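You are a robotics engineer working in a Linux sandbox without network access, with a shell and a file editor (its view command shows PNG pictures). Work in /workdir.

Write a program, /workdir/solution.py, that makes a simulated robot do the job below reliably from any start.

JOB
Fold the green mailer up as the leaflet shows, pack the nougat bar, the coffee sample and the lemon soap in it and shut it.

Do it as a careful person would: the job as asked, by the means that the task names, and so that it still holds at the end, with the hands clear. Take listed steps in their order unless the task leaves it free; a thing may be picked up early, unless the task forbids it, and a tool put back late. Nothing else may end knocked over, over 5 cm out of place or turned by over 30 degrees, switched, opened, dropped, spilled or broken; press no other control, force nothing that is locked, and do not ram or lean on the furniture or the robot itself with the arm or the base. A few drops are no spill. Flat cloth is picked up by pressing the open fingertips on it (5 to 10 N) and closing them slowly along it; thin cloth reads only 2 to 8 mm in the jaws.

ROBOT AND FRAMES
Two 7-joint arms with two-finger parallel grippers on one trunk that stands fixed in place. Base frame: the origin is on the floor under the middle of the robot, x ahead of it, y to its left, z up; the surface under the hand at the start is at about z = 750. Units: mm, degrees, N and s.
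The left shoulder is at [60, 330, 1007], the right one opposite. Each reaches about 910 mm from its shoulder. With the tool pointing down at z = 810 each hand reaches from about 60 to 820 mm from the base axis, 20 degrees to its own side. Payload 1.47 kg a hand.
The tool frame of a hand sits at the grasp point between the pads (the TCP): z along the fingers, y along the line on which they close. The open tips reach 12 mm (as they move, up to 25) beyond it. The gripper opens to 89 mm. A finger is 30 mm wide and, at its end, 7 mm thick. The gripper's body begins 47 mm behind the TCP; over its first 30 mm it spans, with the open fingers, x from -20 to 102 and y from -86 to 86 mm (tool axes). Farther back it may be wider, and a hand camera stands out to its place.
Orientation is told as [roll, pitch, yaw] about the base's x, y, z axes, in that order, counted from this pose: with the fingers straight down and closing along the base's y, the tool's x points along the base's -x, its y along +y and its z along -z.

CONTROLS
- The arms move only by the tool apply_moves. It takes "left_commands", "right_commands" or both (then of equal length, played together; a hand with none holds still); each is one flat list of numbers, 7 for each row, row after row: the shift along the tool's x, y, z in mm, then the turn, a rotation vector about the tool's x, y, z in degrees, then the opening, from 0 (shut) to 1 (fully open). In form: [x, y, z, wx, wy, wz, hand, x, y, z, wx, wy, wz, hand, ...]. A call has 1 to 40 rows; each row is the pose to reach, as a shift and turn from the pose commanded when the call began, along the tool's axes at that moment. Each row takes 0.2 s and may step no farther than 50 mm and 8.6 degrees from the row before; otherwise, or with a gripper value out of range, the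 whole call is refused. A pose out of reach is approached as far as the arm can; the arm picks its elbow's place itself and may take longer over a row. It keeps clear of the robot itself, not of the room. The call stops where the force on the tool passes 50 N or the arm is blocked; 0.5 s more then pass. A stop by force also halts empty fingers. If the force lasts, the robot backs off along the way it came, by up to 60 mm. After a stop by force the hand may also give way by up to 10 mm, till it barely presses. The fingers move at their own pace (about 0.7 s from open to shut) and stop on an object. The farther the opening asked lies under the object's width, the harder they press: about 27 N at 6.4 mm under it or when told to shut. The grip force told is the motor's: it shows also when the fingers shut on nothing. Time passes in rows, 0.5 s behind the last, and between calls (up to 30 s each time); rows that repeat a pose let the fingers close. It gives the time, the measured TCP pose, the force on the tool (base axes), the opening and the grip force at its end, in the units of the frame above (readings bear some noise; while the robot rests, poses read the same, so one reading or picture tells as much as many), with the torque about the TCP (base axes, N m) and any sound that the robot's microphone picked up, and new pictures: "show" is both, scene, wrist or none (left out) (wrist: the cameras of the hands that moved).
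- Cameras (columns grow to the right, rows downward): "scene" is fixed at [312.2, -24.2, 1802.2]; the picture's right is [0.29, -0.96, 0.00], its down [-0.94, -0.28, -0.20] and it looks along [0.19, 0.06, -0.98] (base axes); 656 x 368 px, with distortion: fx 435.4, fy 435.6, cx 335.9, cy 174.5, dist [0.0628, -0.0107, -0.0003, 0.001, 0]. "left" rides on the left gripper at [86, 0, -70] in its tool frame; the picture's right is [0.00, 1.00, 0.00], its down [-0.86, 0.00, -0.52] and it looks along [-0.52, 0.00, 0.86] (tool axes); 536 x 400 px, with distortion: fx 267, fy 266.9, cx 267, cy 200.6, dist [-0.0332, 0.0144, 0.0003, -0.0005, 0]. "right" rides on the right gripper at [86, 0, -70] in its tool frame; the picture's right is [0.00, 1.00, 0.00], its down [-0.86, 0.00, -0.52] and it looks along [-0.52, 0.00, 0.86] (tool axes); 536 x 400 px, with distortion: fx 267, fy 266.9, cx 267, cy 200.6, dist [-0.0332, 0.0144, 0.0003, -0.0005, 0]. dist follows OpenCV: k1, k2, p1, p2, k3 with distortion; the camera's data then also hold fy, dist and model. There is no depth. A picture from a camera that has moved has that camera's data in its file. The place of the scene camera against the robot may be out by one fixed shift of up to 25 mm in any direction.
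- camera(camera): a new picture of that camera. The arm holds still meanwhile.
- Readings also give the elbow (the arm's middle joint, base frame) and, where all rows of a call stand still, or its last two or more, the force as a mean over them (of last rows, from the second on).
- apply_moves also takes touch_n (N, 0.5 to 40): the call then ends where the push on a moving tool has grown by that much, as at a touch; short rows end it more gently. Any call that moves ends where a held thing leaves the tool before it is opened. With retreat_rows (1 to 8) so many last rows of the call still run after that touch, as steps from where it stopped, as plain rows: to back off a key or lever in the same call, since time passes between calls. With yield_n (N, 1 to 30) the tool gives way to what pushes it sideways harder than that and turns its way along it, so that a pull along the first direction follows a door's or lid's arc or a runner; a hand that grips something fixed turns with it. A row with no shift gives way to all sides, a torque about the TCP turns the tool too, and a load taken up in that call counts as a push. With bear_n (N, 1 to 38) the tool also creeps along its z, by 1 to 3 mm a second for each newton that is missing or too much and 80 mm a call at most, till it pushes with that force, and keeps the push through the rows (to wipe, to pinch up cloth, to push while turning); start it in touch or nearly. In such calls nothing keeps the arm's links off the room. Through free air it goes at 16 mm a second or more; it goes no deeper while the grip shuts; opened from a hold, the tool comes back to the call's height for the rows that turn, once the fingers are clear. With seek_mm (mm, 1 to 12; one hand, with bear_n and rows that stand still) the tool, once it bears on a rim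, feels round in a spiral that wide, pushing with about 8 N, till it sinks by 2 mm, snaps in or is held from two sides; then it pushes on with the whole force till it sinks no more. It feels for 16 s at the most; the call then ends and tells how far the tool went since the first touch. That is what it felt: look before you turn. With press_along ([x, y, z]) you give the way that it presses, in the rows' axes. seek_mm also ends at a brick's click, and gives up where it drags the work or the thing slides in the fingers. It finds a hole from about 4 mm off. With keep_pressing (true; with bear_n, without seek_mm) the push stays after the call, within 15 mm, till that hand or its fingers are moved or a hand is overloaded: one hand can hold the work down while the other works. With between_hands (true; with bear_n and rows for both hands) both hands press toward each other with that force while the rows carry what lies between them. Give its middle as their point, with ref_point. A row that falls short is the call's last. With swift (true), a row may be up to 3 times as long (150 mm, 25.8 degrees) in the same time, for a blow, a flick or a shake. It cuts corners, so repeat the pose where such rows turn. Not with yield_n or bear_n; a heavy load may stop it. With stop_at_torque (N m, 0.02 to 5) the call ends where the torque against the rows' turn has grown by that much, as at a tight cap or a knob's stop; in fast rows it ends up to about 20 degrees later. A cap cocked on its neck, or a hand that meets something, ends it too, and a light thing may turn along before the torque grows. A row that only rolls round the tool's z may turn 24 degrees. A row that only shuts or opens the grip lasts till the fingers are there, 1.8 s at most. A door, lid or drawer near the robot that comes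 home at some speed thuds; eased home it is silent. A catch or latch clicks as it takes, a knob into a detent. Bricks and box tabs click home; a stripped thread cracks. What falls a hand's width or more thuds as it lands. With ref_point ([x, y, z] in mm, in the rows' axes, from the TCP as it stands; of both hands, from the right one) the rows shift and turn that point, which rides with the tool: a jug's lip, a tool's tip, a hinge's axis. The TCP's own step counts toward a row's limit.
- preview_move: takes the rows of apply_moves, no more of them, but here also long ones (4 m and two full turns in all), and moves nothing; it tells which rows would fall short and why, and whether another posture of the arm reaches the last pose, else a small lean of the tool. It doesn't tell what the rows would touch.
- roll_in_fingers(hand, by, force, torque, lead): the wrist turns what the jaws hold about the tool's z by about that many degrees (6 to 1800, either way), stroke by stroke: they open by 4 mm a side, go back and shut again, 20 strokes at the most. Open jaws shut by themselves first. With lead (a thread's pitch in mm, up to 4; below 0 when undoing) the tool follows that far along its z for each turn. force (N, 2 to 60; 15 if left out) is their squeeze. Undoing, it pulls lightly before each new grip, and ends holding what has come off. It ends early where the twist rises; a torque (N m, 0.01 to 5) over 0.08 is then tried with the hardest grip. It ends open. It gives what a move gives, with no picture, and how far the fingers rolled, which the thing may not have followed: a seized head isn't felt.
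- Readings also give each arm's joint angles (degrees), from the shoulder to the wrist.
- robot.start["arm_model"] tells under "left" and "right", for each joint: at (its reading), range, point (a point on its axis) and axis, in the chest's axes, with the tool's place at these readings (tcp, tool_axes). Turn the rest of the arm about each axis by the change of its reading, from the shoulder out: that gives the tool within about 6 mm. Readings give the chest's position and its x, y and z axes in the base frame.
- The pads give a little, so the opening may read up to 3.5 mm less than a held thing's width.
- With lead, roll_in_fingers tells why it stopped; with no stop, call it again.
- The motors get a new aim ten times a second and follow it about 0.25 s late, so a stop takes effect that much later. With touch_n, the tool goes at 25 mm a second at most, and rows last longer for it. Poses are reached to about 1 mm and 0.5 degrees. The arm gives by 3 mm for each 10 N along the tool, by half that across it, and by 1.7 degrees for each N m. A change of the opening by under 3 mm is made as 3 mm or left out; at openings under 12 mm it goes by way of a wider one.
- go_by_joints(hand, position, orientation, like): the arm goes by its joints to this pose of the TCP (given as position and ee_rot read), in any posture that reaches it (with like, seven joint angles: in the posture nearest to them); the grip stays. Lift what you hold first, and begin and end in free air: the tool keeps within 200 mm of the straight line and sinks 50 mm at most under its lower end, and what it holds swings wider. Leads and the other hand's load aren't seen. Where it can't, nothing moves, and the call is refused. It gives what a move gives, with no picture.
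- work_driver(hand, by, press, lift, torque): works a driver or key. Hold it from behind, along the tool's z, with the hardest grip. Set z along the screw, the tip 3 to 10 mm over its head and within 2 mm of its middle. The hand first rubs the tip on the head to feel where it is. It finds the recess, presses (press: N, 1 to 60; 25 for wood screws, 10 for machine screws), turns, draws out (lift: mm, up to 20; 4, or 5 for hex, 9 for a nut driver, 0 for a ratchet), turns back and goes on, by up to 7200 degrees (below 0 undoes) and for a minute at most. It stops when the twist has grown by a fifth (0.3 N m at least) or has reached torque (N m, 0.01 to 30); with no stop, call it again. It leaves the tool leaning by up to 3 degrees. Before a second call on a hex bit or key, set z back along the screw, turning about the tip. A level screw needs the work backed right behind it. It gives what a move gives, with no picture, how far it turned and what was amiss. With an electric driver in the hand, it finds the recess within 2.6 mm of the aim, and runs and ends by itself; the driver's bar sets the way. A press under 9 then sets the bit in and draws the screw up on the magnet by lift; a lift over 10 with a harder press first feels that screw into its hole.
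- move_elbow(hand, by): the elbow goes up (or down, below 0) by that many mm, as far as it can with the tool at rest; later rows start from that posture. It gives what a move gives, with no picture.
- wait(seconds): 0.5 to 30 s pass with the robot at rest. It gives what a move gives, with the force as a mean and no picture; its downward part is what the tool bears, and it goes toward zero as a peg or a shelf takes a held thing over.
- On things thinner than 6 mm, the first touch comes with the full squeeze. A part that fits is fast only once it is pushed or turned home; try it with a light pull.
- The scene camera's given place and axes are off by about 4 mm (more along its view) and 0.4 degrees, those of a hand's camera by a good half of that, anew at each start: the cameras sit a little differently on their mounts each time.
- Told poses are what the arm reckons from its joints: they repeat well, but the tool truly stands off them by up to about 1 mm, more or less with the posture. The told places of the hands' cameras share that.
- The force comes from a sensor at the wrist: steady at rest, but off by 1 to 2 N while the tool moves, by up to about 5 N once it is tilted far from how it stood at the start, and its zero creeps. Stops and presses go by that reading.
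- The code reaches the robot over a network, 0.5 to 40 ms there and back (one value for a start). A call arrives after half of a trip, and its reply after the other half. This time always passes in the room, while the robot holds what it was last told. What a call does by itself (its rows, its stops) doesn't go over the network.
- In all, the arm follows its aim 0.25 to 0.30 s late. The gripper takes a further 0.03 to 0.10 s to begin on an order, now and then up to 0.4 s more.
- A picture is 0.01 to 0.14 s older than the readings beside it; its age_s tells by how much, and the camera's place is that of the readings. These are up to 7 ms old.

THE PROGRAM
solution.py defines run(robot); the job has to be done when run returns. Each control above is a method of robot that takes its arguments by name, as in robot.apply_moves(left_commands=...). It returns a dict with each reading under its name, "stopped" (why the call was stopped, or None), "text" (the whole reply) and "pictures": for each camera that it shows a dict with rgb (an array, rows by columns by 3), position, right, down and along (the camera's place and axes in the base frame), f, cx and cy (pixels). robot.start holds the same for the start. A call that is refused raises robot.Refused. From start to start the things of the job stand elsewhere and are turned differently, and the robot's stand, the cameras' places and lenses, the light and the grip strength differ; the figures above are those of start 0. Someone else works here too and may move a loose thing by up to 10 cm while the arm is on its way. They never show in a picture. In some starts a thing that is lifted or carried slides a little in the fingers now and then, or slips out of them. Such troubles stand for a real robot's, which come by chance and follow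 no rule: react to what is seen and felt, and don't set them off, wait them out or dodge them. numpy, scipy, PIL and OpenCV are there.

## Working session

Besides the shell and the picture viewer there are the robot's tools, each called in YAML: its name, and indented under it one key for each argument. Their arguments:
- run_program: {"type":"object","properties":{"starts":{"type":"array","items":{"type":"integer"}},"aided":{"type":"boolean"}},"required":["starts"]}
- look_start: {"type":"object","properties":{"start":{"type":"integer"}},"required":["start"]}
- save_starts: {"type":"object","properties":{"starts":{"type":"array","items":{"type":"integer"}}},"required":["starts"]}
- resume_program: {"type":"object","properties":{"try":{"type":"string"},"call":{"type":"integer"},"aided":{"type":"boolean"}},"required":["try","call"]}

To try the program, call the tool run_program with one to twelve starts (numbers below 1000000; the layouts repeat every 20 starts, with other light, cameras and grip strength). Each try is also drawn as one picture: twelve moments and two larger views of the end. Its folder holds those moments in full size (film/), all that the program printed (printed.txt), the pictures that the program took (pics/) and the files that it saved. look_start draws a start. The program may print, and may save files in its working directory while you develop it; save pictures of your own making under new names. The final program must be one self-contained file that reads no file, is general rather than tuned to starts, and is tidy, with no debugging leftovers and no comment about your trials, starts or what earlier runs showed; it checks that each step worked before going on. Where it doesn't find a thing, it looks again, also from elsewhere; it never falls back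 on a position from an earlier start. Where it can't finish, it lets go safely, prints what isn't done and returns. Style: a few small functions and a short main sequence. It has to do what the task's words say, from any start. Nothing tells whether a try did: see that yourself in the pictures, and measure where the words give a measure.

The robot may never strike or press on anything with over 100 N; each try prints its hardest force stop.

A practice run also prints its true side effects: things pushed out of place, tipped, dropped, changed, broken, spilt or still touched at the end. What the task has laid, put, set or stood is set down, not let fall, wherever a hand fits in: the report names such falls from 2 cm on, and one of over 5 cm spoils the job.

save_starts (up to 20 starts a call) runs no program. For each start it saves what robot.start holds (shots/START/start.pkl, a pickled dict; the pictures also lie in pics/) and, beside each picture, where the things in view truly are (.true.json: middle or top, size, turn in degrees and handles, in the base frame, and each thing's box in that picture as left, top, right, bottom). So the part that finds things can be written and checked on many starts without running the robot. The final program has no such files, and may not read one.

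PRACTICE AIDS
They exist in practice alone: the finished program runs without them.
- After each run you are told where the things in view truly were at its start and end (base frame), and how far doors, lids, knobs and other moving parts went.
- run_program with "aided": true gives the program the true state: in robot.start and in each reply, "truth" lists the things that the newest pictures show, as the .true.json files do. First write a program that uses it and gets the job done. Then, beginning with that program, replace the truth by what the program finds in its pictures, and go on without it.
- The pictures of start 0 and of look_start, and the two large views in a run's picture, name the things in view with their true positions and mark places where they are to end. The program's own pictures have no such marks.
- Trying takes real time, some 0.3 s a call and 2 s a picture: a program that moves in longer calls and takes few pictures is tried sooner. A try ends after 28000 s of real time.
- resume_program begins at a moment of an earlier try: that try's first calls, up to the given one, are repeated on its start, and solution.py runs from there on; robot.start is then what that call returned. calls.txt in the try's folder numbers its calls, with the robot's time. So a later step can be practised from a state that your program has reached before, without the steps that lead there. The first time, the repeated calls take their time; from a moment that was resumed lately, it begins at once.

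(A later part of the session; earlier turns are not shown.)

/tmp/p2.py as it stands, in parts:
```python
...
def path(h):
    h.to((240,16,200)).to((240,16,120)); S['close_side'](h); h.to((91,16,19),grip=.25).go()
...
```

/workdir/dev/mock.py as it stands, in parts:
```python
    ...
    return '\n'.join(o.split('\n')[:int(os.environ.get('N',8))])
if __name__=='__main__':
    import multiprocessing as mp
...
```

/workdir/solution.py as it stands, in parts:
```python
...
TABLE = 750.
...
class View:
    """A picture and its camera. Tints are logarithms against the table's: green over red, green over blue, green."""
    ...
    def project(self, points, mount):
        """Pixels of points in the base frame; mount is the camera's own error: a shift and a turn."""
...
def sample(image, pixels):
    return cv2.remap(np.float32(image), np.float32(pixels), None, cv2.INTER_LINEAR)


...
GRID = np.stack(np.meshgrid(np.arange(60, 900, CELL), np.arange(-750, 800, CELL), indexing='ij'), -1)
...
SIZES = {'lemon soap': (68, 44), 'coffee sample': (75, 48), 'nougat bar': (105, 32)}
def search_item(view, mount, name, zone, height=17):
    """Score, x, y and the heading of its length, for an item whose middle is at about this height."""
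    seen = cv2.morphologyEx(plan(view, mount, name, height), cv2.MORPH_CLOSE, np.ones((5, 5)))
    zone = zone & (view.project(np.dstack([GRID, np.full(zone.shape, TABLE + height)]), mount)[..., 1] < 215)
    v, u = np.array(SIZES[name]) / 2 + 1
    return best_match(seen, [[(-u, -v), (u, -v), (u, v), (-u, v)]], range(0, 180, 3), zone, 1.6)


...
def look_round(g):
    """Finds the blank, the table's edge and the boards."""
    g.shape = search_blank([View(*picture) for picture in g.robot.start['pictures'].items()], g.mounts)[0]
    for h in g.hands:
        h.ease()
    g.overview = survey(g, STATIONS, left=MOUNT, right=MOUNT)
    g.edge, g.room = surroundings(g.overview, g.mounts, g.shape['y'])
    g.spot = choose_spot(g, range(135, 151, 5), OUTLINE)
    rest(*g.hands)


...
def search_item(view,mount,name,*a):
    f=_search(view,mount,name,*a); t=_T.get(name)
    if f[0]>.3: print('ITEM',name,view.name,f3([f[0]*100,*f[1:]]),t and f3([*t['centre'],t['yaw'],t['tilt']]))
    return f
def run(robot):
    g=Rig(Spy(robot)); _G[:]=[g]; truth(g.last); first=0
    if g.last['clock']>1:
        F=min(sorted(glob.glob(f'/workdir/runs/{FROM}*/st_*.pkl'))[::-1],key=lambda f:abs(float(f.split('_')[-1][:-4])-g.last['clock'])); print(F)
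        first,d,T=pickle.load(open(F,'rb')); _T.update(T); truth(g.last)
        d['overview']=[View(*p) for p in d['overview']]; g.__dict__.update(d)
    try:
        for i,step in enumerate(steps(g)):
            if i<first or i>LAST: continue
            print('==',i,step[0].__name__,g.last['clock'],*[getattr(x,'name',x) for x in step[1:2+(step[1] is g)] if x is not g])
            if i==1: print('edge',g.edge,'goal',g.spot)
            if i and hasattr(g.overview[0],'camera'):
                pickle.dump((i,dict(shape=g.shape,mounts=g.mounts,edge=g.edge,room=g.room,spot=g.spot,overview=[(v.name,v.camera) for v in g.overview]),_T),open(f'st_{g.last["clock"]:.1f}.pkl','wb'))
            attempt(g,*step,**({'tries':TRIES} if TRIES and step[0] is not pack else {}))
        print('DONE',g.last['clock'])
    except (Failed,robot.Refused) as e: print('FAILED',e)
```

run_program:
  starts: [41,48,53,55]
  aided: true

```text
start 41: the program ran to its end; ended at 890 s after 350 calls; force stops 0; side effects: none; picture: runs/083_start41/film.png
truly, at the start (base frame, mm): green mailer middle [401.0, 0.0, 751.0], turned -90.0 degrees; nougat bar middle [548.0, 311.0, 767.0], turned -42.0 degrees; green mailer inside top [405.0, 0.0, 753.0], turned -90.0 degrees; coffee sample middle [522.0, -328.0, 767.0], turned -6.0 degrees; lemon soap middle [524.0, -236.0, 767.0], turned 3.0 degrees; right sample board middle [523.0, -283.0, 754.0], turned -2.0 degrees; green mailer left back ear middle [488.0, 116.0, 751.0], turned to 0.0 degrees (shut 90.0, open 0.0); green mailer left outer wall middle [401.0, 123.0, 751.0], turned to -0.0 degrees (shut 90.0, open 0.0); green mailer left wall top middle [402.0, 155.0, 751.0], turned to 0.0 degrees (shut 90.0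, open 0.0); green mailer left inner wall middle [402.0, 187.0, 751.0], turned to 0.0 degrees (shut 90.0, open 0.0); green mailer right inner wall middle [401.0, -186.0, 751.0], turned to 0.0 degrees (shut 90.0, open 0.0); green mailer right wall top middle [401.0, -154.0, 751.0], turned to 0.0 degrees (shut 90.0, open 0.0); green mailer back wall middle [489.0, 0.0, 751.0], turned to -0.0 degrees (shut 90.0, open 0.0); green mailer left lid wing middle [577.0, 104.0, 751.0], turned to 0.0 degrees (shut 90.0, open 0.0); green mailer left front ear middle [315.0, 117.0, 751.0], turned to -0.0 degrees (shut 90.0, open 0.0); green mailer right back ear middle [488.0, -116.0, 751.0], turned to 0.0 degrees (shut 90.0, open 0.0)
truly, at the end (base frame, mm): green mailer left wall top middle [402.0, 92.0, 810.0], turned to 87.9 degrees (shut 90.0, open 0.0); green mailer right wall top middle [401.0, -89.0, 810.0], turned to 84.4 degrees (shut 90.0, open 0.0); right sample board middle [524.0, -283.0, 754.0], turned -2.0 degrees; left sample board middle [548.0, 311.0, 754.0], turned -45.0 degrees; green mailer left outer wall middle [402.0, 95.0, 781.0], turned to 89.5 degrees (shut 90.0, open 0.0); green mailer right outer wall middle [401.0, -92.0, 781.0], turned to 89.5 degrees (shut 90.0, open 0.0); green mailer left lid wing middle [401.0, 81.0, 787.0], turned to 96.6 degrees (shut 90.0, open 0.0); green mailer left inner wall middle [402.0, 88.0, 781.0], turned to 91.4 degrees (shut 90.0, open 0.0); green mailer right lid wing middle [401.0, -78.0, 787.0], turned to 96.8 degrees (shut 90.0, open 0.0); green mailer right inner wall middle [401.0, -85.0, 782.0], turned to 94.8 degrees (shut 90.0, open 0.0); green mailer lid middle [402.0, 1.0, 808.0], turned to 89.8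 degrees (shut 90.0, open 0.0); green mailer back wall middle [460.0, 1.0, 781.0], turned to 91.2 degrees (shut 90.0, open 0.0); green mailer tuck flap middle [345.0, 2.0, 782.0], turned to 89.8 degrees (shut 90.0, open 0.0); green mailer front wall middle [342.0, 2.0, 780.0], turned to 89.2 degrees (shut 90.0, open 0.0)
truly, parts that move: green mailer left back ear turns from 90 (shut) to 0 (open) degrees: 0 at the start, -78.3 to 155.2 on the way, 89.5 at the end; green mailer left outer wall turns from 90 (shut) to 0 (open) degrees: -0 at the start, -0 to 90.5 on the way, 89.5 at the end; green mailer left wall top turns from 90 (shut) to 0 (open) degrees: 0 at the start, 0 to 90.4 on the way, 87.9 at the end; green mailer left inner wall turns from 90 (shut) to 0 (open) degrees: 0 at the start, 0 to 123.4 on the way, 91.4 at the end; green mailer right inner wall turns from 90 (shut) to 0 (open) degrees: 0 at the start, 0 to 133.7 on the way, 94.8 at the end; green mailer right wall top turns from 90 (shut) to 0 (open) degrees: 0 at the start, 0 to 89.7 on the way, 84.4 at the end; green mailer back wall turns from 90 (shut) to 0 (open) degrees: -0 at the start, -0 to 162.9 on the way, 91.2 at the end; green mailer left lid wing turns from 90 (shut) to 0 (open) degrees: 0 at the start, 0 to 166.3 on the way, 96.6 at the end

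start 48: the program ran to its end; ended at 865 s after 351 calls; force stops 0; side effects: none; picture: runs/083_start48/film.png
truly, at the start (base frame, mm): green mailer middle [415.0, 31.0, 751.0], turned -76.0 degrees; nougat bar middle [558.0, 364.0, 767.0], turned 176.0 degrees; green mailer inside top [419.0, 32.0, 753.0], turned -76.0 degrees; coffee sample middle [626.0, -290.0, 767.0], turned 152.0 degrees; lemon soap middle [589.0, -374.0, 767.0], turned 161.0 degrees; green mailer right inner wall middle [460.0, -150.0, 751.0], turned to 0.0 degrees (shut 90.0, open 0.0); green mailer left back ear middle [471.0, 165.0, 751.0], turned to 0.0 degrees (shut 90.0, open 0.0); green mailer left outer wall middle [386.0, 150.0, 751.0], turned to -0.0 degrees (shut 90.0, open 0.0); green mailer right wall top middle [453.0, -119.0, 751.0], turned to 0.0 degrees (shut 90.0, open 0.0); green mailer left wall top middle [378.0, 181.0, 751.0], turned to 0.0 degrees (shut 90.0, open 0.0); green mailer left inner wall middle [370.0, 212.0, 751.0], turned to 0.0 degrees (shut 90.0, open 0.0); green mailer right outer wall middle [445.0, -88.0, 751.0], turned to -0.0 degrees (shut 90.0, open 0.0); green mailer right front ear middle [359.0, -103.0, 751.0], turned to -0.0 degrees (shut 90.0, open 0.0); green mailer back wall middle [501.0, 52.0, 751.0], turned to -0.0 degrees (shut 90.0, open 0.0); green mailer left lid wing middle [561.0, 174.0, 751.0], turned to 0.0 degrees (shut 90.0, open 0.0); green mailer left front ear middle [303.0, 123.0, 751.0], turned to -0.0 degrees (shut 90.0, open 0.0)
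truly, at the end (base frame, mm): green mailer right wall top middle [399.0, -91.0, 810.0], turned to 84.9 degrees (shut 90.0, open 0.0); green mailer left wall top middle [400.0, 89.0, 810.0], turned to 87.8 degrees (shut 90.0, open 0.0); green mailer right outer wall middle [399.0, -94.0, 781.0], turned to 89.5 degrees (shut 90.0, open 0.0); green mailer left outer wall middle [400.0, 93.0, 781.0], turned to 89.5 degrees (shut 90.0, open 0.0); green mailer right lid wing middle [398.0, -80.0, 789.0], turned to 96.5 degrees (shut 90.0, open 0.0); green mailer left lid wing middle [399.0, 79.0, 789.0], turned to 96.6 degrees (shut 90.0, open 0.0); green mailer right inner wall middle [399.0, -87.0, 782.0], turned to 94.4 degrees (shut 90.0, open 0.0); green mailer left inner wall middle [400.0, 85.0, 781.0], turned to 91.5 degrees (shut 90.0, open 0.0); left sample board middle [558.0, 364.0, 754.0], turned 173.0 degrees; right sample board middle [606.0, -335.0, 754.0], turned 157.0 degrees; green mailer lid middle [400.0, -1.0, 810.0], turned to 88.6 degrees (shut 90.0, open 0.0); green mailer back wall middle [458.0, -1.0, 781.0], turned to 91.2 degrees (shut 90.0, open 0.0); green mailer tuck flap middle [343.0, -1.0, 784.0], turned to 91.0 degrees (shut 90.0, open 0.0); green mailer front wall middle [340.0, -1.0, 780.0], turned to 89.2 degrees (shut 90.0, open 0.0)
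truly, parts that move: green mailer right inner wall turns from 90 (shut) to 0 (open) degrees: 0 at the start, 0 to 135.7 on the way, 94.4 at the end; green mailer left back ear turns from 90 (shut) to 0 (open) degrees: 0 at the start, -78.3 to 156.2 on the way, 89.5 at the end; green mailer left outer wall turns from 90 (shut) to 0 (open) degrees: -0 at the start, -0 to 90.5 on the way, 89.5 at the end; green mailer right wall top turns from 90 (shut) to 0 (open) degrees: 0 at the start, 0 to 90.7 on the way, 84.9 at the end; green mailer left wall top turns from 90 (shut) to 0 (open) degrees: 0 at the start, 0 to 91.5 on the way, 87.8 at the end; green mailer left inner wall turns from 90 (shut) to 0 (open) degrees: 0 at the start, 0 to 121 on the way, 91.5 at the end; green mailer right outer wall turns from 90 (shut) to 0 (open) degrees: -0 at the start, -0 to 90.6 on the way, 89.5 at the end; green mailer right front ear turns from 90 (shut) to 0 (open) degrees: -0 at the start, -77.8 to 157.9 on the way, 89.5 at the end

start 53: the program ran to its end; ended at 900 s after 355 calls; force stops 0; side effects: none; picture: runs/083_start53/film.png
truly, at the start (base frame, mm): green mailer middle [397.0, 216.0, 751.0], turned -66.0 degrees; nougat bar middle [567.0, 599.0, 767.0], turned 162.0 degrees; green mailer inside top [400.0, 217.0, 753.0], turned -66.0 degrees; coffee sample middle [479.0, -133.0, 767.0], turned 122.0 degrees; lemon soap middle [405.0, -188.0, 767.0], turned 131.0 degrees; green mailer left wall top middle [334.0, 357.0, 751.0], turned to 0.0 degrees (shut 90.0, open 0.0); green mailer left back ear middle [429.0, 357.0, 751.0], turned to 0.0 degrees (shut 90.0, open 0.0); green mailer left inner wall middle [321.0, 386.0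, 751.0], turned to 0.0 degrees (shut 90.0, open 0.0); green mailer left outer wall middle [347.0, 328.0, 751.0], turned to -0.0 degrees (shut 90.0, open 0.0); green mailer right front ear middle [365.0, 74.0, 751.0], turned to -0.0 degrees (shut 90.0, open 0.0); green mailer right inner wall middle [473.0, 45.0, 751.0], turned to 0.0 degrees (shut 90.0, open 0.0); right sample board middle [443.0, -160.0, 754.0], turned 126.0 degrees; green mailer right wall top middle [460.0, 74.0, 751.0], turned to 0.0 degrees (shut 90.0, open 0.0); green mailer left lid wing middle [515.0, 382.0, 751.0], turned to 0.0 degrees (shut 90.0, open 0.0); green mailer right outer wall middle [447.0, 104.0, 751.0], turned to -0.0 degrees (shut 90.0, open 0.0); green mailer left front ear middle [270.0, 286.0, 751.0], turned to -0.0 degrees (shut 90.0, open 0.0)
truly, at the end (base frame, mm): green mailer middle [400.0, 77.0, 751.0], turned -90.0 degrees; green mailer left wall top middle [400.0, 167.0, 810.0], turned to 86.6 degrees (shut 90.0, open 0.0); green mailer left outer wall middle [400.0, 170.0, 781.0], turned to 89.5 degrees (shut 90.0, open 0.0); green mailer left lid wing middle [400.0, 156.0, 788.0], turned to 96.6 degrees (shut 90.0, open 0.0); right sample board middle [441.0, -162.0, 754.0], turned 126.0 degrees; green mailer lid middle [400.0, 77.0, 809.0], turned to 89.3 degrees (shut 90.0, open 0.0); green mailer right wall top middle [399.0, -13.0, 810.0], turned to 84.9 degrees (shut 90.0, open 0.0); green mailer back wall middle [458.0, 77.0, 781.0], turned to 91.1 degrees (shut 90.0, open 0.0); green mailer tuck flap middle [343.0, 77.0, 783.0], turned to 90.3 degrees (shut 90.0, open 0.0); green mailer front wall middle [340.0, 77.0, 780.0], turned to 89.3 degrees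 (shut 90.0, open 0.0); green mailer right outer wall middle [399.0, -17.0, 781.0], turned to 89.5 degrees (shut 90.0, open 0.0); green mailer right inner wall middle [399.0, -10.0, 782.0], turned to 94.4 degrees (shut 90.0, open 0.0); green mailer right lid wing middle [399.0, -3.0, 788.0], turned to 96.6 degrees (shut 90.0, open 0.0); mailer leaflet middle [783.0, 200.0, 883.0], turned -90.0 degrees; left sample board middle [567.0, 599.0, 754.0], turned 159.0 degrees
truly, parts that move: green mailer left wall top turns from 90 (shut) to 0 (open) degrees: 0 at the start, 0 to 90.6 on the way, 86.6 at the end; green mailer left back ear turns from 90 (shut) to 0 (open) degrees: 0 at the start, -78.2 to 155.3 on the way, 89.5 at the end; green mailer left inner wall turns from 90 (shut) to 0 (open) degrees: 0 at the start, 0 to 137 on the way, 92.7 at the end; green mailer left outer wall turns from 90 (shut) to 0 (open) degrees: -0 at the start, -0 to 90.6 on the way, 89.5 at the end; green mailer right front ear turns from 90 (shut) to 0 (open) degrees: -0 at the start, -76.2 to 160.7 on the way, 89.5 at the end; green mailer right inner wall turns from 90 (shut) to 0 (open) degrees: 0 at the start, 0 to 123.1 on the way, 94.4 at the end; green mailer right wall top turns from 90 (shut) to 0 (open) degrees: 0 at the start, 0 to 90.3 on the way, 84.9 at the end; green mailer left lid wing turns from 90 (shut) to 0 (open) degrees: 0 at the start, -0.9 to 166.9 on the way, 96.6 at the end

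start 55: the program ran to its end; ended at 1119 s after 465 calls; force stops 0; side effects: none; picture: runs/083_start55/film.png
truly, at the start (base frame, mm): green mailer middle [402.0, -50.0, 751.0], turned 20.0 degrees; nougat bar middle [509.0, 295.0, 767.0], turned -108.0 degrees; green mailer inside top [400.0, -46.0, 753.0], turned 20.0 degrees; coffee sample middle [440.0, -307.0, 767.0], turned -155.0 degrees; lemon soap middle [485.0, -388.0, 767.0], turned -146.0 degrees; green mailer lid middle [341.0, 114.0, 751.0], turned to -0.0 degrees (shut 90.0, open 0.0); green mailer back wall middle [371.0, 33.0, 751.0], turned to -0.0 degrees (shut 90.0, open 0.0); green mailer right lid wing middle [437.0, 151.0, 751.0], turned to 0.0 degrees (shut 90.0, open 0.0); green mailer right back ear middle [480.0, 72.0, 751.0], turned to 0.0 degrees (shut 90.0, open 0.0); green mailer tuck flap middle [312.0, 191.0, 751.0], turned to -0.0 degrees (shut 90.0, open 0.0); right sample board middle [462.0, -347.0, 754.0], turned -151.0 degrees; green mailer left lid wing middle [244.0, 79.0, 751.0], turned to 0.0 degrees (shut 90.0, open 0.0); green mailer left front ear middle [323.0, -171.0, 751.0], turned to -0.0 degrees (shut 90.0, open 0.0); green mailer left back ear middle [263.0, -9.0, 751.0], turned to 0.0 degrees (shut 90.0, open 0.0); green mailer right outer wall middle [517.0, -7.0, 751.0], turned to -0.0 degrees (shut 90.0, open 0.0); green mailer front wall middle [432.0, -132.0, 751.0], turned to 0.0 degrees (shut 90.0, open 0.0)
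truly, at the end (base frame, mm): green mailer middle [399.0, -3.0, 751.0], turned -91.0 degrees; green mailer right wall top middle [397.0, -93.0, 810.0], turned to 86.1 degrees (shut 90.0, open 0.0); left sample board middle [510.0, 295.0, 754.0], turned -110.0 degrees; right sample board middle [463.0, -347.0, 754.0], turned -151.0 degrees; green mailer left wall top middle [401.0, 87.0, 810.0], turned to 85.8 degrees (shut 90.0, open 0.0); green mailer right outer wall middle [397.0, -96.0, 781.0], turned to 89.5 degrees (shut 90.0, open 0.0); green mailer right lid wing middle [396.0, -83.0, 788.0], turned to 95.2 degrees (shut 90.0, open 0.0); green mailer right inner wall middle [397.0, -89.0, 781.0], turned to 93.2 degrees (shut 90.0, open 0.0); green mailer left outer wall middle [401.0, 91.0, 781.0], turned to 89.5 degrees (shut 90.0, open 0.0); green mailer left lid wing middle [400.0, 75.0, 789.0], turned to 99.7 degrees (shut 90.0, open 0.0); green mailer left inner wall middle [401.0, 83.0, 781.0], turned to 93.5 degrees (shut 90.0, open 0.0); green mailer lid middle [399.0, -3.0, 810.0], turned to 88.8 degrees (shut 90.0, open 0.0); green mailer back wall middle [457.0, -4.0, 781.0], turned to 91.0 degrees (shut 90.0, open 0.0); green mailer tuck flap middle [343.0, -2.0, 784.0], turned to 90.8 degrees (shut 90.0, open 0.0); green mailer front wall middle [340.0, -2.0, 780.0], turned to 89.4 degrees (shut 90.0, open 0.0); mailer leaflet middle [753.0, 16.0, 883.0], turned -93.0 degrees
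truly, parts that move: green mailer lid turns from 90 (shut) to 0 (open) degrees: -0 at the start, -69.2 to 88.8 on the way, 88.8 at the end; green mailer back wall turns from 90 (shut) to 0 (open) degrees: -0 at the start, -0 to 162.8 on the way, 91 at the end; green mailer right lid wing turns from 90 (shut) to 0 (open) degrees: 0 at the start, 0 to 167.9 on the way, 95.2 at the end; green mailer right back ear turns from 90 (shut) to 0 (open) degrees: 0 at the start, -78.1 to 154.3 on the way, 89.5 at the end; green mailer tuck flap turns from 90 (shut) to 0 (open) degrees: -0 at the start, -1.8 to 116.4 on the way, 90.8 at the end; green mailer left lid wing turns from 90 (shut) to 0 (open) degrees: 0 at the start, -0.4 to 171.2 on the way, 99.7 at the end; green mailer left front ear turns from 90 (shut) to 0 (open) degrees: -0 at the start, -78.9 to 154.5 on the way, 89.5 at the end; green mailer left back ear turns from 90 (shut) to 0 (open) degrees: 0 at the start, -78.1 to 155.3 on the way, 89.5 at the end
```

```bash
cd /workdir; dev/R 083 200 12; grep "^==" runs/083_start55/log.txt | tr '\n' ';'; echo; sed -n '/== 6 fold_wing/,/== 8/p' runs/083_start55/log.txt | grep -v "^rest\|^clear" | cut -c1-160 | head -70
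```

```text
## 083_start41 == 12 shut 819.5 edge 204.0 goal [354.           0.22292591   0.        ]
DONE 890.0
## 083_start48 == 12 shut 796.4 edge 255.0 goal [405.          -1.46743754   0.        ]
DONE 865.3
## 083_start53 == 12 shut 827.7 edge 201.0 goal [351.         140.02069404   0.        ]
DONE 900.1
## 083_start55 == 12 shut 989.6 edge 204.0 goal [354.          -0.87446359   0.        ]
pack: the nougat bar is not in the tray
pack: the coffee sample is not in the tray
DONE 1118.6
== 0 look_round 0.0;== 1 raise_walls 29.5;== 2 fold_ears 236.8 right;== 3 fold_ears 284.7 left;== 4 fold_side 337.1 right;== 5 fold_side 468.6 left;== 6 fold_wing 594.6 left;== 7 fold_wing 665.0 right;== 8 fold_tuck 733.9 left;== 9 pack 774.4 nougat bar;== 10 pack 883.3 coffee sample;== 11 pack 954.7 lemon soap;== 12 shut 989.6;
== 6 fold_wing 594.6 left
observe         598s |l 176.1 8.9 210.2 F 0.1 0.4 -0.1 |r 174.8 9.7 209.6 F -0.3 0.2 -0.1 | BOX -3 1 1 y1 t0 
SEE lr n416 r0.011 at 429 -54 0.3 err 0.9 1.1 -0.7 f=89(89) b=89(89) l=-29(-30)
hold_wall       611s |r 89.3 -4.8 36.5 F -0.9 -0.4 1.3 op9.6/28 | riw=91 
hold_wall       613s |r 89.2 -5.5 36.5 F -1.1 -1.0 1.6 op9.6/27 | 
bend_wing       620s |l 113.0 87.6 117.5 F 0.5 0.9 3.3 op2.8/25 | 
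bend_wing       627s |l 57.0 82.0 124.1 F 3.1 1.2 1.3 op2.8/25 | llw=140 l=-37 
bend_wing       632s |l 96.0 45.2 195.3 F -0.0 0.4 -0.1 | bw=91 llw=71 l=-32 
squeeze_wing    641s |l 66.2 70.2 112.8 F 1.3 0.9 1.6 | llw=124 l=-28 BOX 0 -1 3 y0 t1 
squeeze_wing    644s |l 54.8 78.7 108.1 F -0.2 -0.0 0.8 | llw=171 
squeeze_wing    651s |l 171.4 72.1 111.2 F -0.5 1.2 0.5 | llw=100 
leave_wall      659s |r 149.7 -11.1 129.9 F -0.8 -0.1 0.6 | rwt=88 
observe         665s |l 175.5 10.1 209.9 F -0.0 0.5 0.2 |r 175.3 10.7 210.1 F -0.7 0.0 -0.1 | 
SEE lr n424 r0.007 at 399 -1 0.1 err -0.3 -0.2 0.1 f=90(90) b=90(90) l=-29(-29) lw=97(100)
== 7 fold_wing 665.0 right
observe         666s |l 175.5 10.0 209.6 F 0.1 0.2 0.2 |r 176.2 9.3 209.7 F -0.3 -0.1 -0.5 | 
SEE rl n411 r0.007 at 399 -1 0.2 err -0.1 0.3 0.2 f=90(90) b=90(90) l=-28(-29)
hold_wall       678s |l 90.1 -4.2 35.9 F 0.8 -0.2 -0.6 op9.6/28 | liw=92 
hold_wall       679s |l 90.3 -4.1 35.8 F 1.1 -0.1 -0.3 op9.6/28 | 
bend_wing       686s |r 113.9 88.3 116.2 F 0.0 0.0 1.1 op2.8/25 | 
bend_wing       693s |r 56.0 81.6 123.3 F -3.6 -1.4 2.6 op3.2/25 | bw=89 l=-37 rlw=140 
bend_wing       698s |r 96.8 45.8 195.5 F -0.5 -0.5 0.3 | l=-32 rlw=71 
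squeeze_wing    706s |r 66.6 71.0 111.8 F 1.8 0.3 1.2 | l=-26 rlw=120 BOX -3 1 2 y1 t0 
squeeze_wing    709s |r 55.8 79.7 107.5 F 1.8 0.4 1.7 | rlw=168 BOX -2 0 3 y1 t1 !!STOP:row 9 (right hand): the held thing left the tool; the commanded pose is 
squeeze_wing    710s |r 55.9 79.2 107.2 F 0.8 0.1 0.7 | rlw=164 BOX -2 0 2 y1 t1 
squeeze_wing    718s |r 172.7 72.2 111.1 F 0.1 -0.0 0.8 | bw=90 rlw=96 
leave_wall      726s |l 150.2 -9.7 129.8 F 0.2 0.1 -0.1 | lwt=86 
observe         734s |l 176.5 9.5 209.9 F -0.0 0.1 0.1 |r 175.7 10.1 209.6 F -0.4 -0.5 -0.2 | 
SEE rl n441 r0.002 at 401 2 0.4 err 0.8 1.0 0.4 f=90(90) b=90(90) l=-27(-27) rw=97(95)
== 8 fold_tuck 733.9 left
```

```bash
cd /workdir; sed -n '/== 9 pack/,/== 11/p' runs/083_start55/log.txt | grep -v "^rest\|^clear" | cut -c1-130 | head -70; sed -n '/== 1 /,/^hold/p' runs/083_start55/log.txt | grep "SEE\|touch\|STOP" | cut -c1-100
```

```text
== 9 pack 774.4 nougat bar
ITEM nougat bar left 90 510 294 72 509 295 767 -107 0
ITEM nougat bar left 81 513 294 72 509 295 767 -107 0
hover           789s |l 292.3 109.1 139.9 F 0.0 0.0 0.3 | 
ITEM nougat bar left 87 510 297 72 509 295 767 -107 0
hover           790s |l 294.8 109.3 140.2 F 0.0 0.0 -0.2 | 
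ITEM coffee sample left 51 513 294 69 440 -307 767 -155 0
pick            793s |l 295.0 110.0 34.0 F 0.2 0.3 0.1 | 
pick            796s |l 294.8 109.5 7.0 F 0.4 0.1 0.9 | touch 
pick            798s |l 295.4 109.4 9.5 F 0.0 0.3 0.2 op31.2/13 | 
carry           801s |l 121.8 -26.8 80.8 F 0.1 -0.0 0.0 | !!STOP:row 12 (left hand): the held thing left the tool; the commanded p
pack            803s |l 121.6 -27.1 149.9 F 0.5 -0.4 -0.1 | 
likeness        806s |l -0.4 -20.5 149.8 F 0.1 -0.0 0.0 | 
pack: the nougat bar is not in the tray
ITEM nougat bar left 90 510 294 72 362 176 759 -89 0
ITEM nougat bar left 81 513 294 72 362 176 759 -89 0
hover           830s |l 290.3 109.3 140.2 F -0.1 -0.1 -0.1 | 
views_around    839s |l 170.0 30.1 270.6 F 0.2 0.2 0.0 |r 169.7 29.7 269.7 F 0.3 0.0 -0.5 | 
views_around    842s |l 225.0 119.9 270.4 F 0.1 0.1 0.0 |r 224.9 119.7 270.0 F -0.1 -0.2 0.1 | 
views_around    846s |l 225.0 29.5 270.1 F 0.3 0.2 -0.3 |r 224.8 30.0 269.9 F -0.2 -0.1 -0.1 | 
ITEM nougat bar left 88 363 177 90 362 176 759 -89 0
ITEM nougat bar left 48 378 174 72 362 176 759 -89 0
ITEM nougat bar right 34 375 162 117 362 176 759 -89 0
ITEM nougat bar left 83 363 177 96 362 176 759 -89 0
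hover           860s |l 174.0 -37.7 140.0 F 0.4 -0.3 0.0 | 
ITEM nougat bar left 82 363 177 96 362 176 759 -89 0
hover           862s |l 174.1 -37.6 140.3 F -0.0 -0.2 0.0 | 
ITEM coffee sample left 39 363 174 81 440 -307 767 -155 0
pick            864s |l 173.6 -37.7 34.4 F 0.4 0.1 0.0 | 
pick            867s |l 173.3 -38.1 -0.6 F 0.0 0.0 0.6 | touch 
pick            870s |l 173.1 -37.9 2.0 F 0.1 0.1 -0.2 op31.2/10 | 
carry           874s |l 0.5 0.4 24.9 F 0.1 0.1 -0.7 op31.2/10 | 
carry           877s |l -0.1 1.3 5.1 F -0.0 -0.2 0.2 op31.2/11 | touch 
pack            880s |l 0.3 0.8 150.4 F 0.1 -0.0 -0.3 | 
likeness        883s |l 0.2 -20.6 149.6 F 0.2 -0.1 0.2 | 
ITEM nougat bar left 84 408 3 93 404 3 762 -89 0
== 10 pack 883.3 coffee sample
ITEM coffee sample right 74 438 -309 27 440 -307 767 -155 0
ITEM coffee sample left 44 423 543 168 440 -307 767 -155 0
ITEM coffee sample right 59 441 -306 30 440 -307 767 -155 0
ITEM coffee sample right 68 438 -309 30 440 -307 767 -155 0
hover           898s |r 311.5 38.3 140.0 F -0.3 0.3 0.0 | 
ITEM coffee sample right 61 441 -309 30 440 -307 767 -155 0
hover           900s |r 311.9 40.3 140.0 F -0.3 0.2 -0.4 | 
ITEM lemon soap right 86 486 -393 33 485 -388 767 -146 0
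pick            902s |r 311.6 41.3 33.5 F 0.3 0.0 -0.2 | 
pick            904s |r 311.6 40.8 7.9 F 0.0 -0.2 0.7 | touch 
pick            906s |r 311.9 40.4 11.8 F -0.1 0.2 -0.5 op48.8/16 | 
carry           910s |r 248.9 -1.8 40.2 F 0.1 -0.2 -0.2 | !!STOP:row 17 (right hand): the held thing left the tool; the commanded 
pack            913s |r 248.6 -2.3 149.8 F -0.2 0.2 -0.8 | 
pack: the coffee sample is not in the tray
ITEM coffee sample right 74 438 -309 27 407 -255 765 -80 8
ITEM coffee sample left 44 423 543 168 407 -255 765 -80 8
ITEM coffee sample right 59 441 -306 30 407 -255 765 -80 8
ITEM coffee sample right 68 438 -309 30 407 -255 765 -80 8
hover           930s |r 312.0 37.3 140.1 F -0.4 -0.1 -0.6 | 
ITEM coffee sample right 62 411 -258 93 407 -255 765 -80 8
hover           934s |r 260.6 10.8 140.6 F 0.2 0.3 -0.5 | 
ITEM coffee sample right 80 408 -255 96 407 -255 765 -80 8
hover           935s |r 257.5 8.1 140.4 F -0.2 0.3 -0.1 | 
pick            937s |r 257.8 7.7 34.2 F -0.1 0.2 0.1 | 
pick            940s |r 257.9 8.7 7.6 F -0.2 -0.2 0.5 | touch 
pick            942s |r 258.0 8.4 10.4 F -0.3 0.2 -0.1 op48.0/13 | 
carry           948s |r 30.5 -0.9 43.6 F -0.3 0.2 -0.5 op48.0/14 | 
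carry           950s |r 30.4 -0.9 27.0 F -0.2 0.2 0.3 op48.0/13 | touch 
pack            953s |r 31.0 -0.7 150.0 F -0.0 0.3 -0.8 | 
likeness        955s |r 1.1 -20.3 149.7 F -0.4 0.3 -0.5 | 
ITEM coffee sample right 53 408 -30 0 400 -28 780 0 0
== 11 pack 954.7 lemon soap
SEE lr n578 r0.003 at 403 -50 110.4 err 1.3 0.5 0.4
SEE lr n582 r0.002 at 398 -49 96.8 err 1.8 0.0 -0.2
SEE lr n555 r0.001 at 393 -48 80.6 err 1.2 0.9 -0.4
SEE lr n546 r0.001 at 394 -44 60.6 err 1.2 0.8 -0.4
SEE lr n571 r0.001 at 375 -28 33.2 err 0.3 1.1 0.2
SEE lr n550 r0.001 at 366 5 0.2 err -0.0 2.2 0.2
SEE lr n587 r0.001 at 353 -2 -0.3 err 0.2 2.1 -0.3
```

```bash
cd /workdir; dev/F; cat > dev/t20.py <<'E'
import sys,glob,pickle; sys.path.insert(0,'/workdir')
from solution import *
def load(r):
    i,d,T=pickle.load(open(sorted(glob.glob(r+'/st_*.pkl'))[0],'rb')); d['overview']=[View(*p) for p in d['overview']]
    m=re.findall(r'',''); return d,T
if __name__=='__main__':
  ims=[]
  for r in sys.argv[1:]:
    d,T=load('runs/'+r); V=d['overview']
    rows=[]
    for vs in (V[2:4],V[4:6]):
        acc=0;n=0
        for v in vs:
            px=v.project(np.dstack([GRID,np.full(GRID.shape[:2],TABLE+17)]),d['mounts'][v.name]); im=sample(v.rgb,px); w=(im.sum(2)>0)&(px[...,1]<215)
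            acc=acc+im*w[...,None]; n=n+w
        im=np.uint8(acc/np.maximum(n,1)[...,None]).copy()
        for v in vs:
            for name in SIZES:
                s,x,y,h=search_item(v,d['mounts'][v.name],name,abs(GRID[...,0]-d['edge']-270)<260)
                if s>.35: cv2.circle(im,(int((y+750)/3),int((x-60)/3)),14,(255,0,255),1); cv2.putText(im,f'{name[0]}{s*100:.0f}',(int((y+750)/3)-12,int((x-60)/3)+26),0,.4,(0,255,255))
        rows.append(im[:,::1])
    ims.append(np.hstack(rows))
  cv2.imwrite('v/a.png',np.vstack(ims)[...,::-1])
E
python3 dev/t20.py 080_start39 083_start55 079_start29
```

```text
(no output)
```

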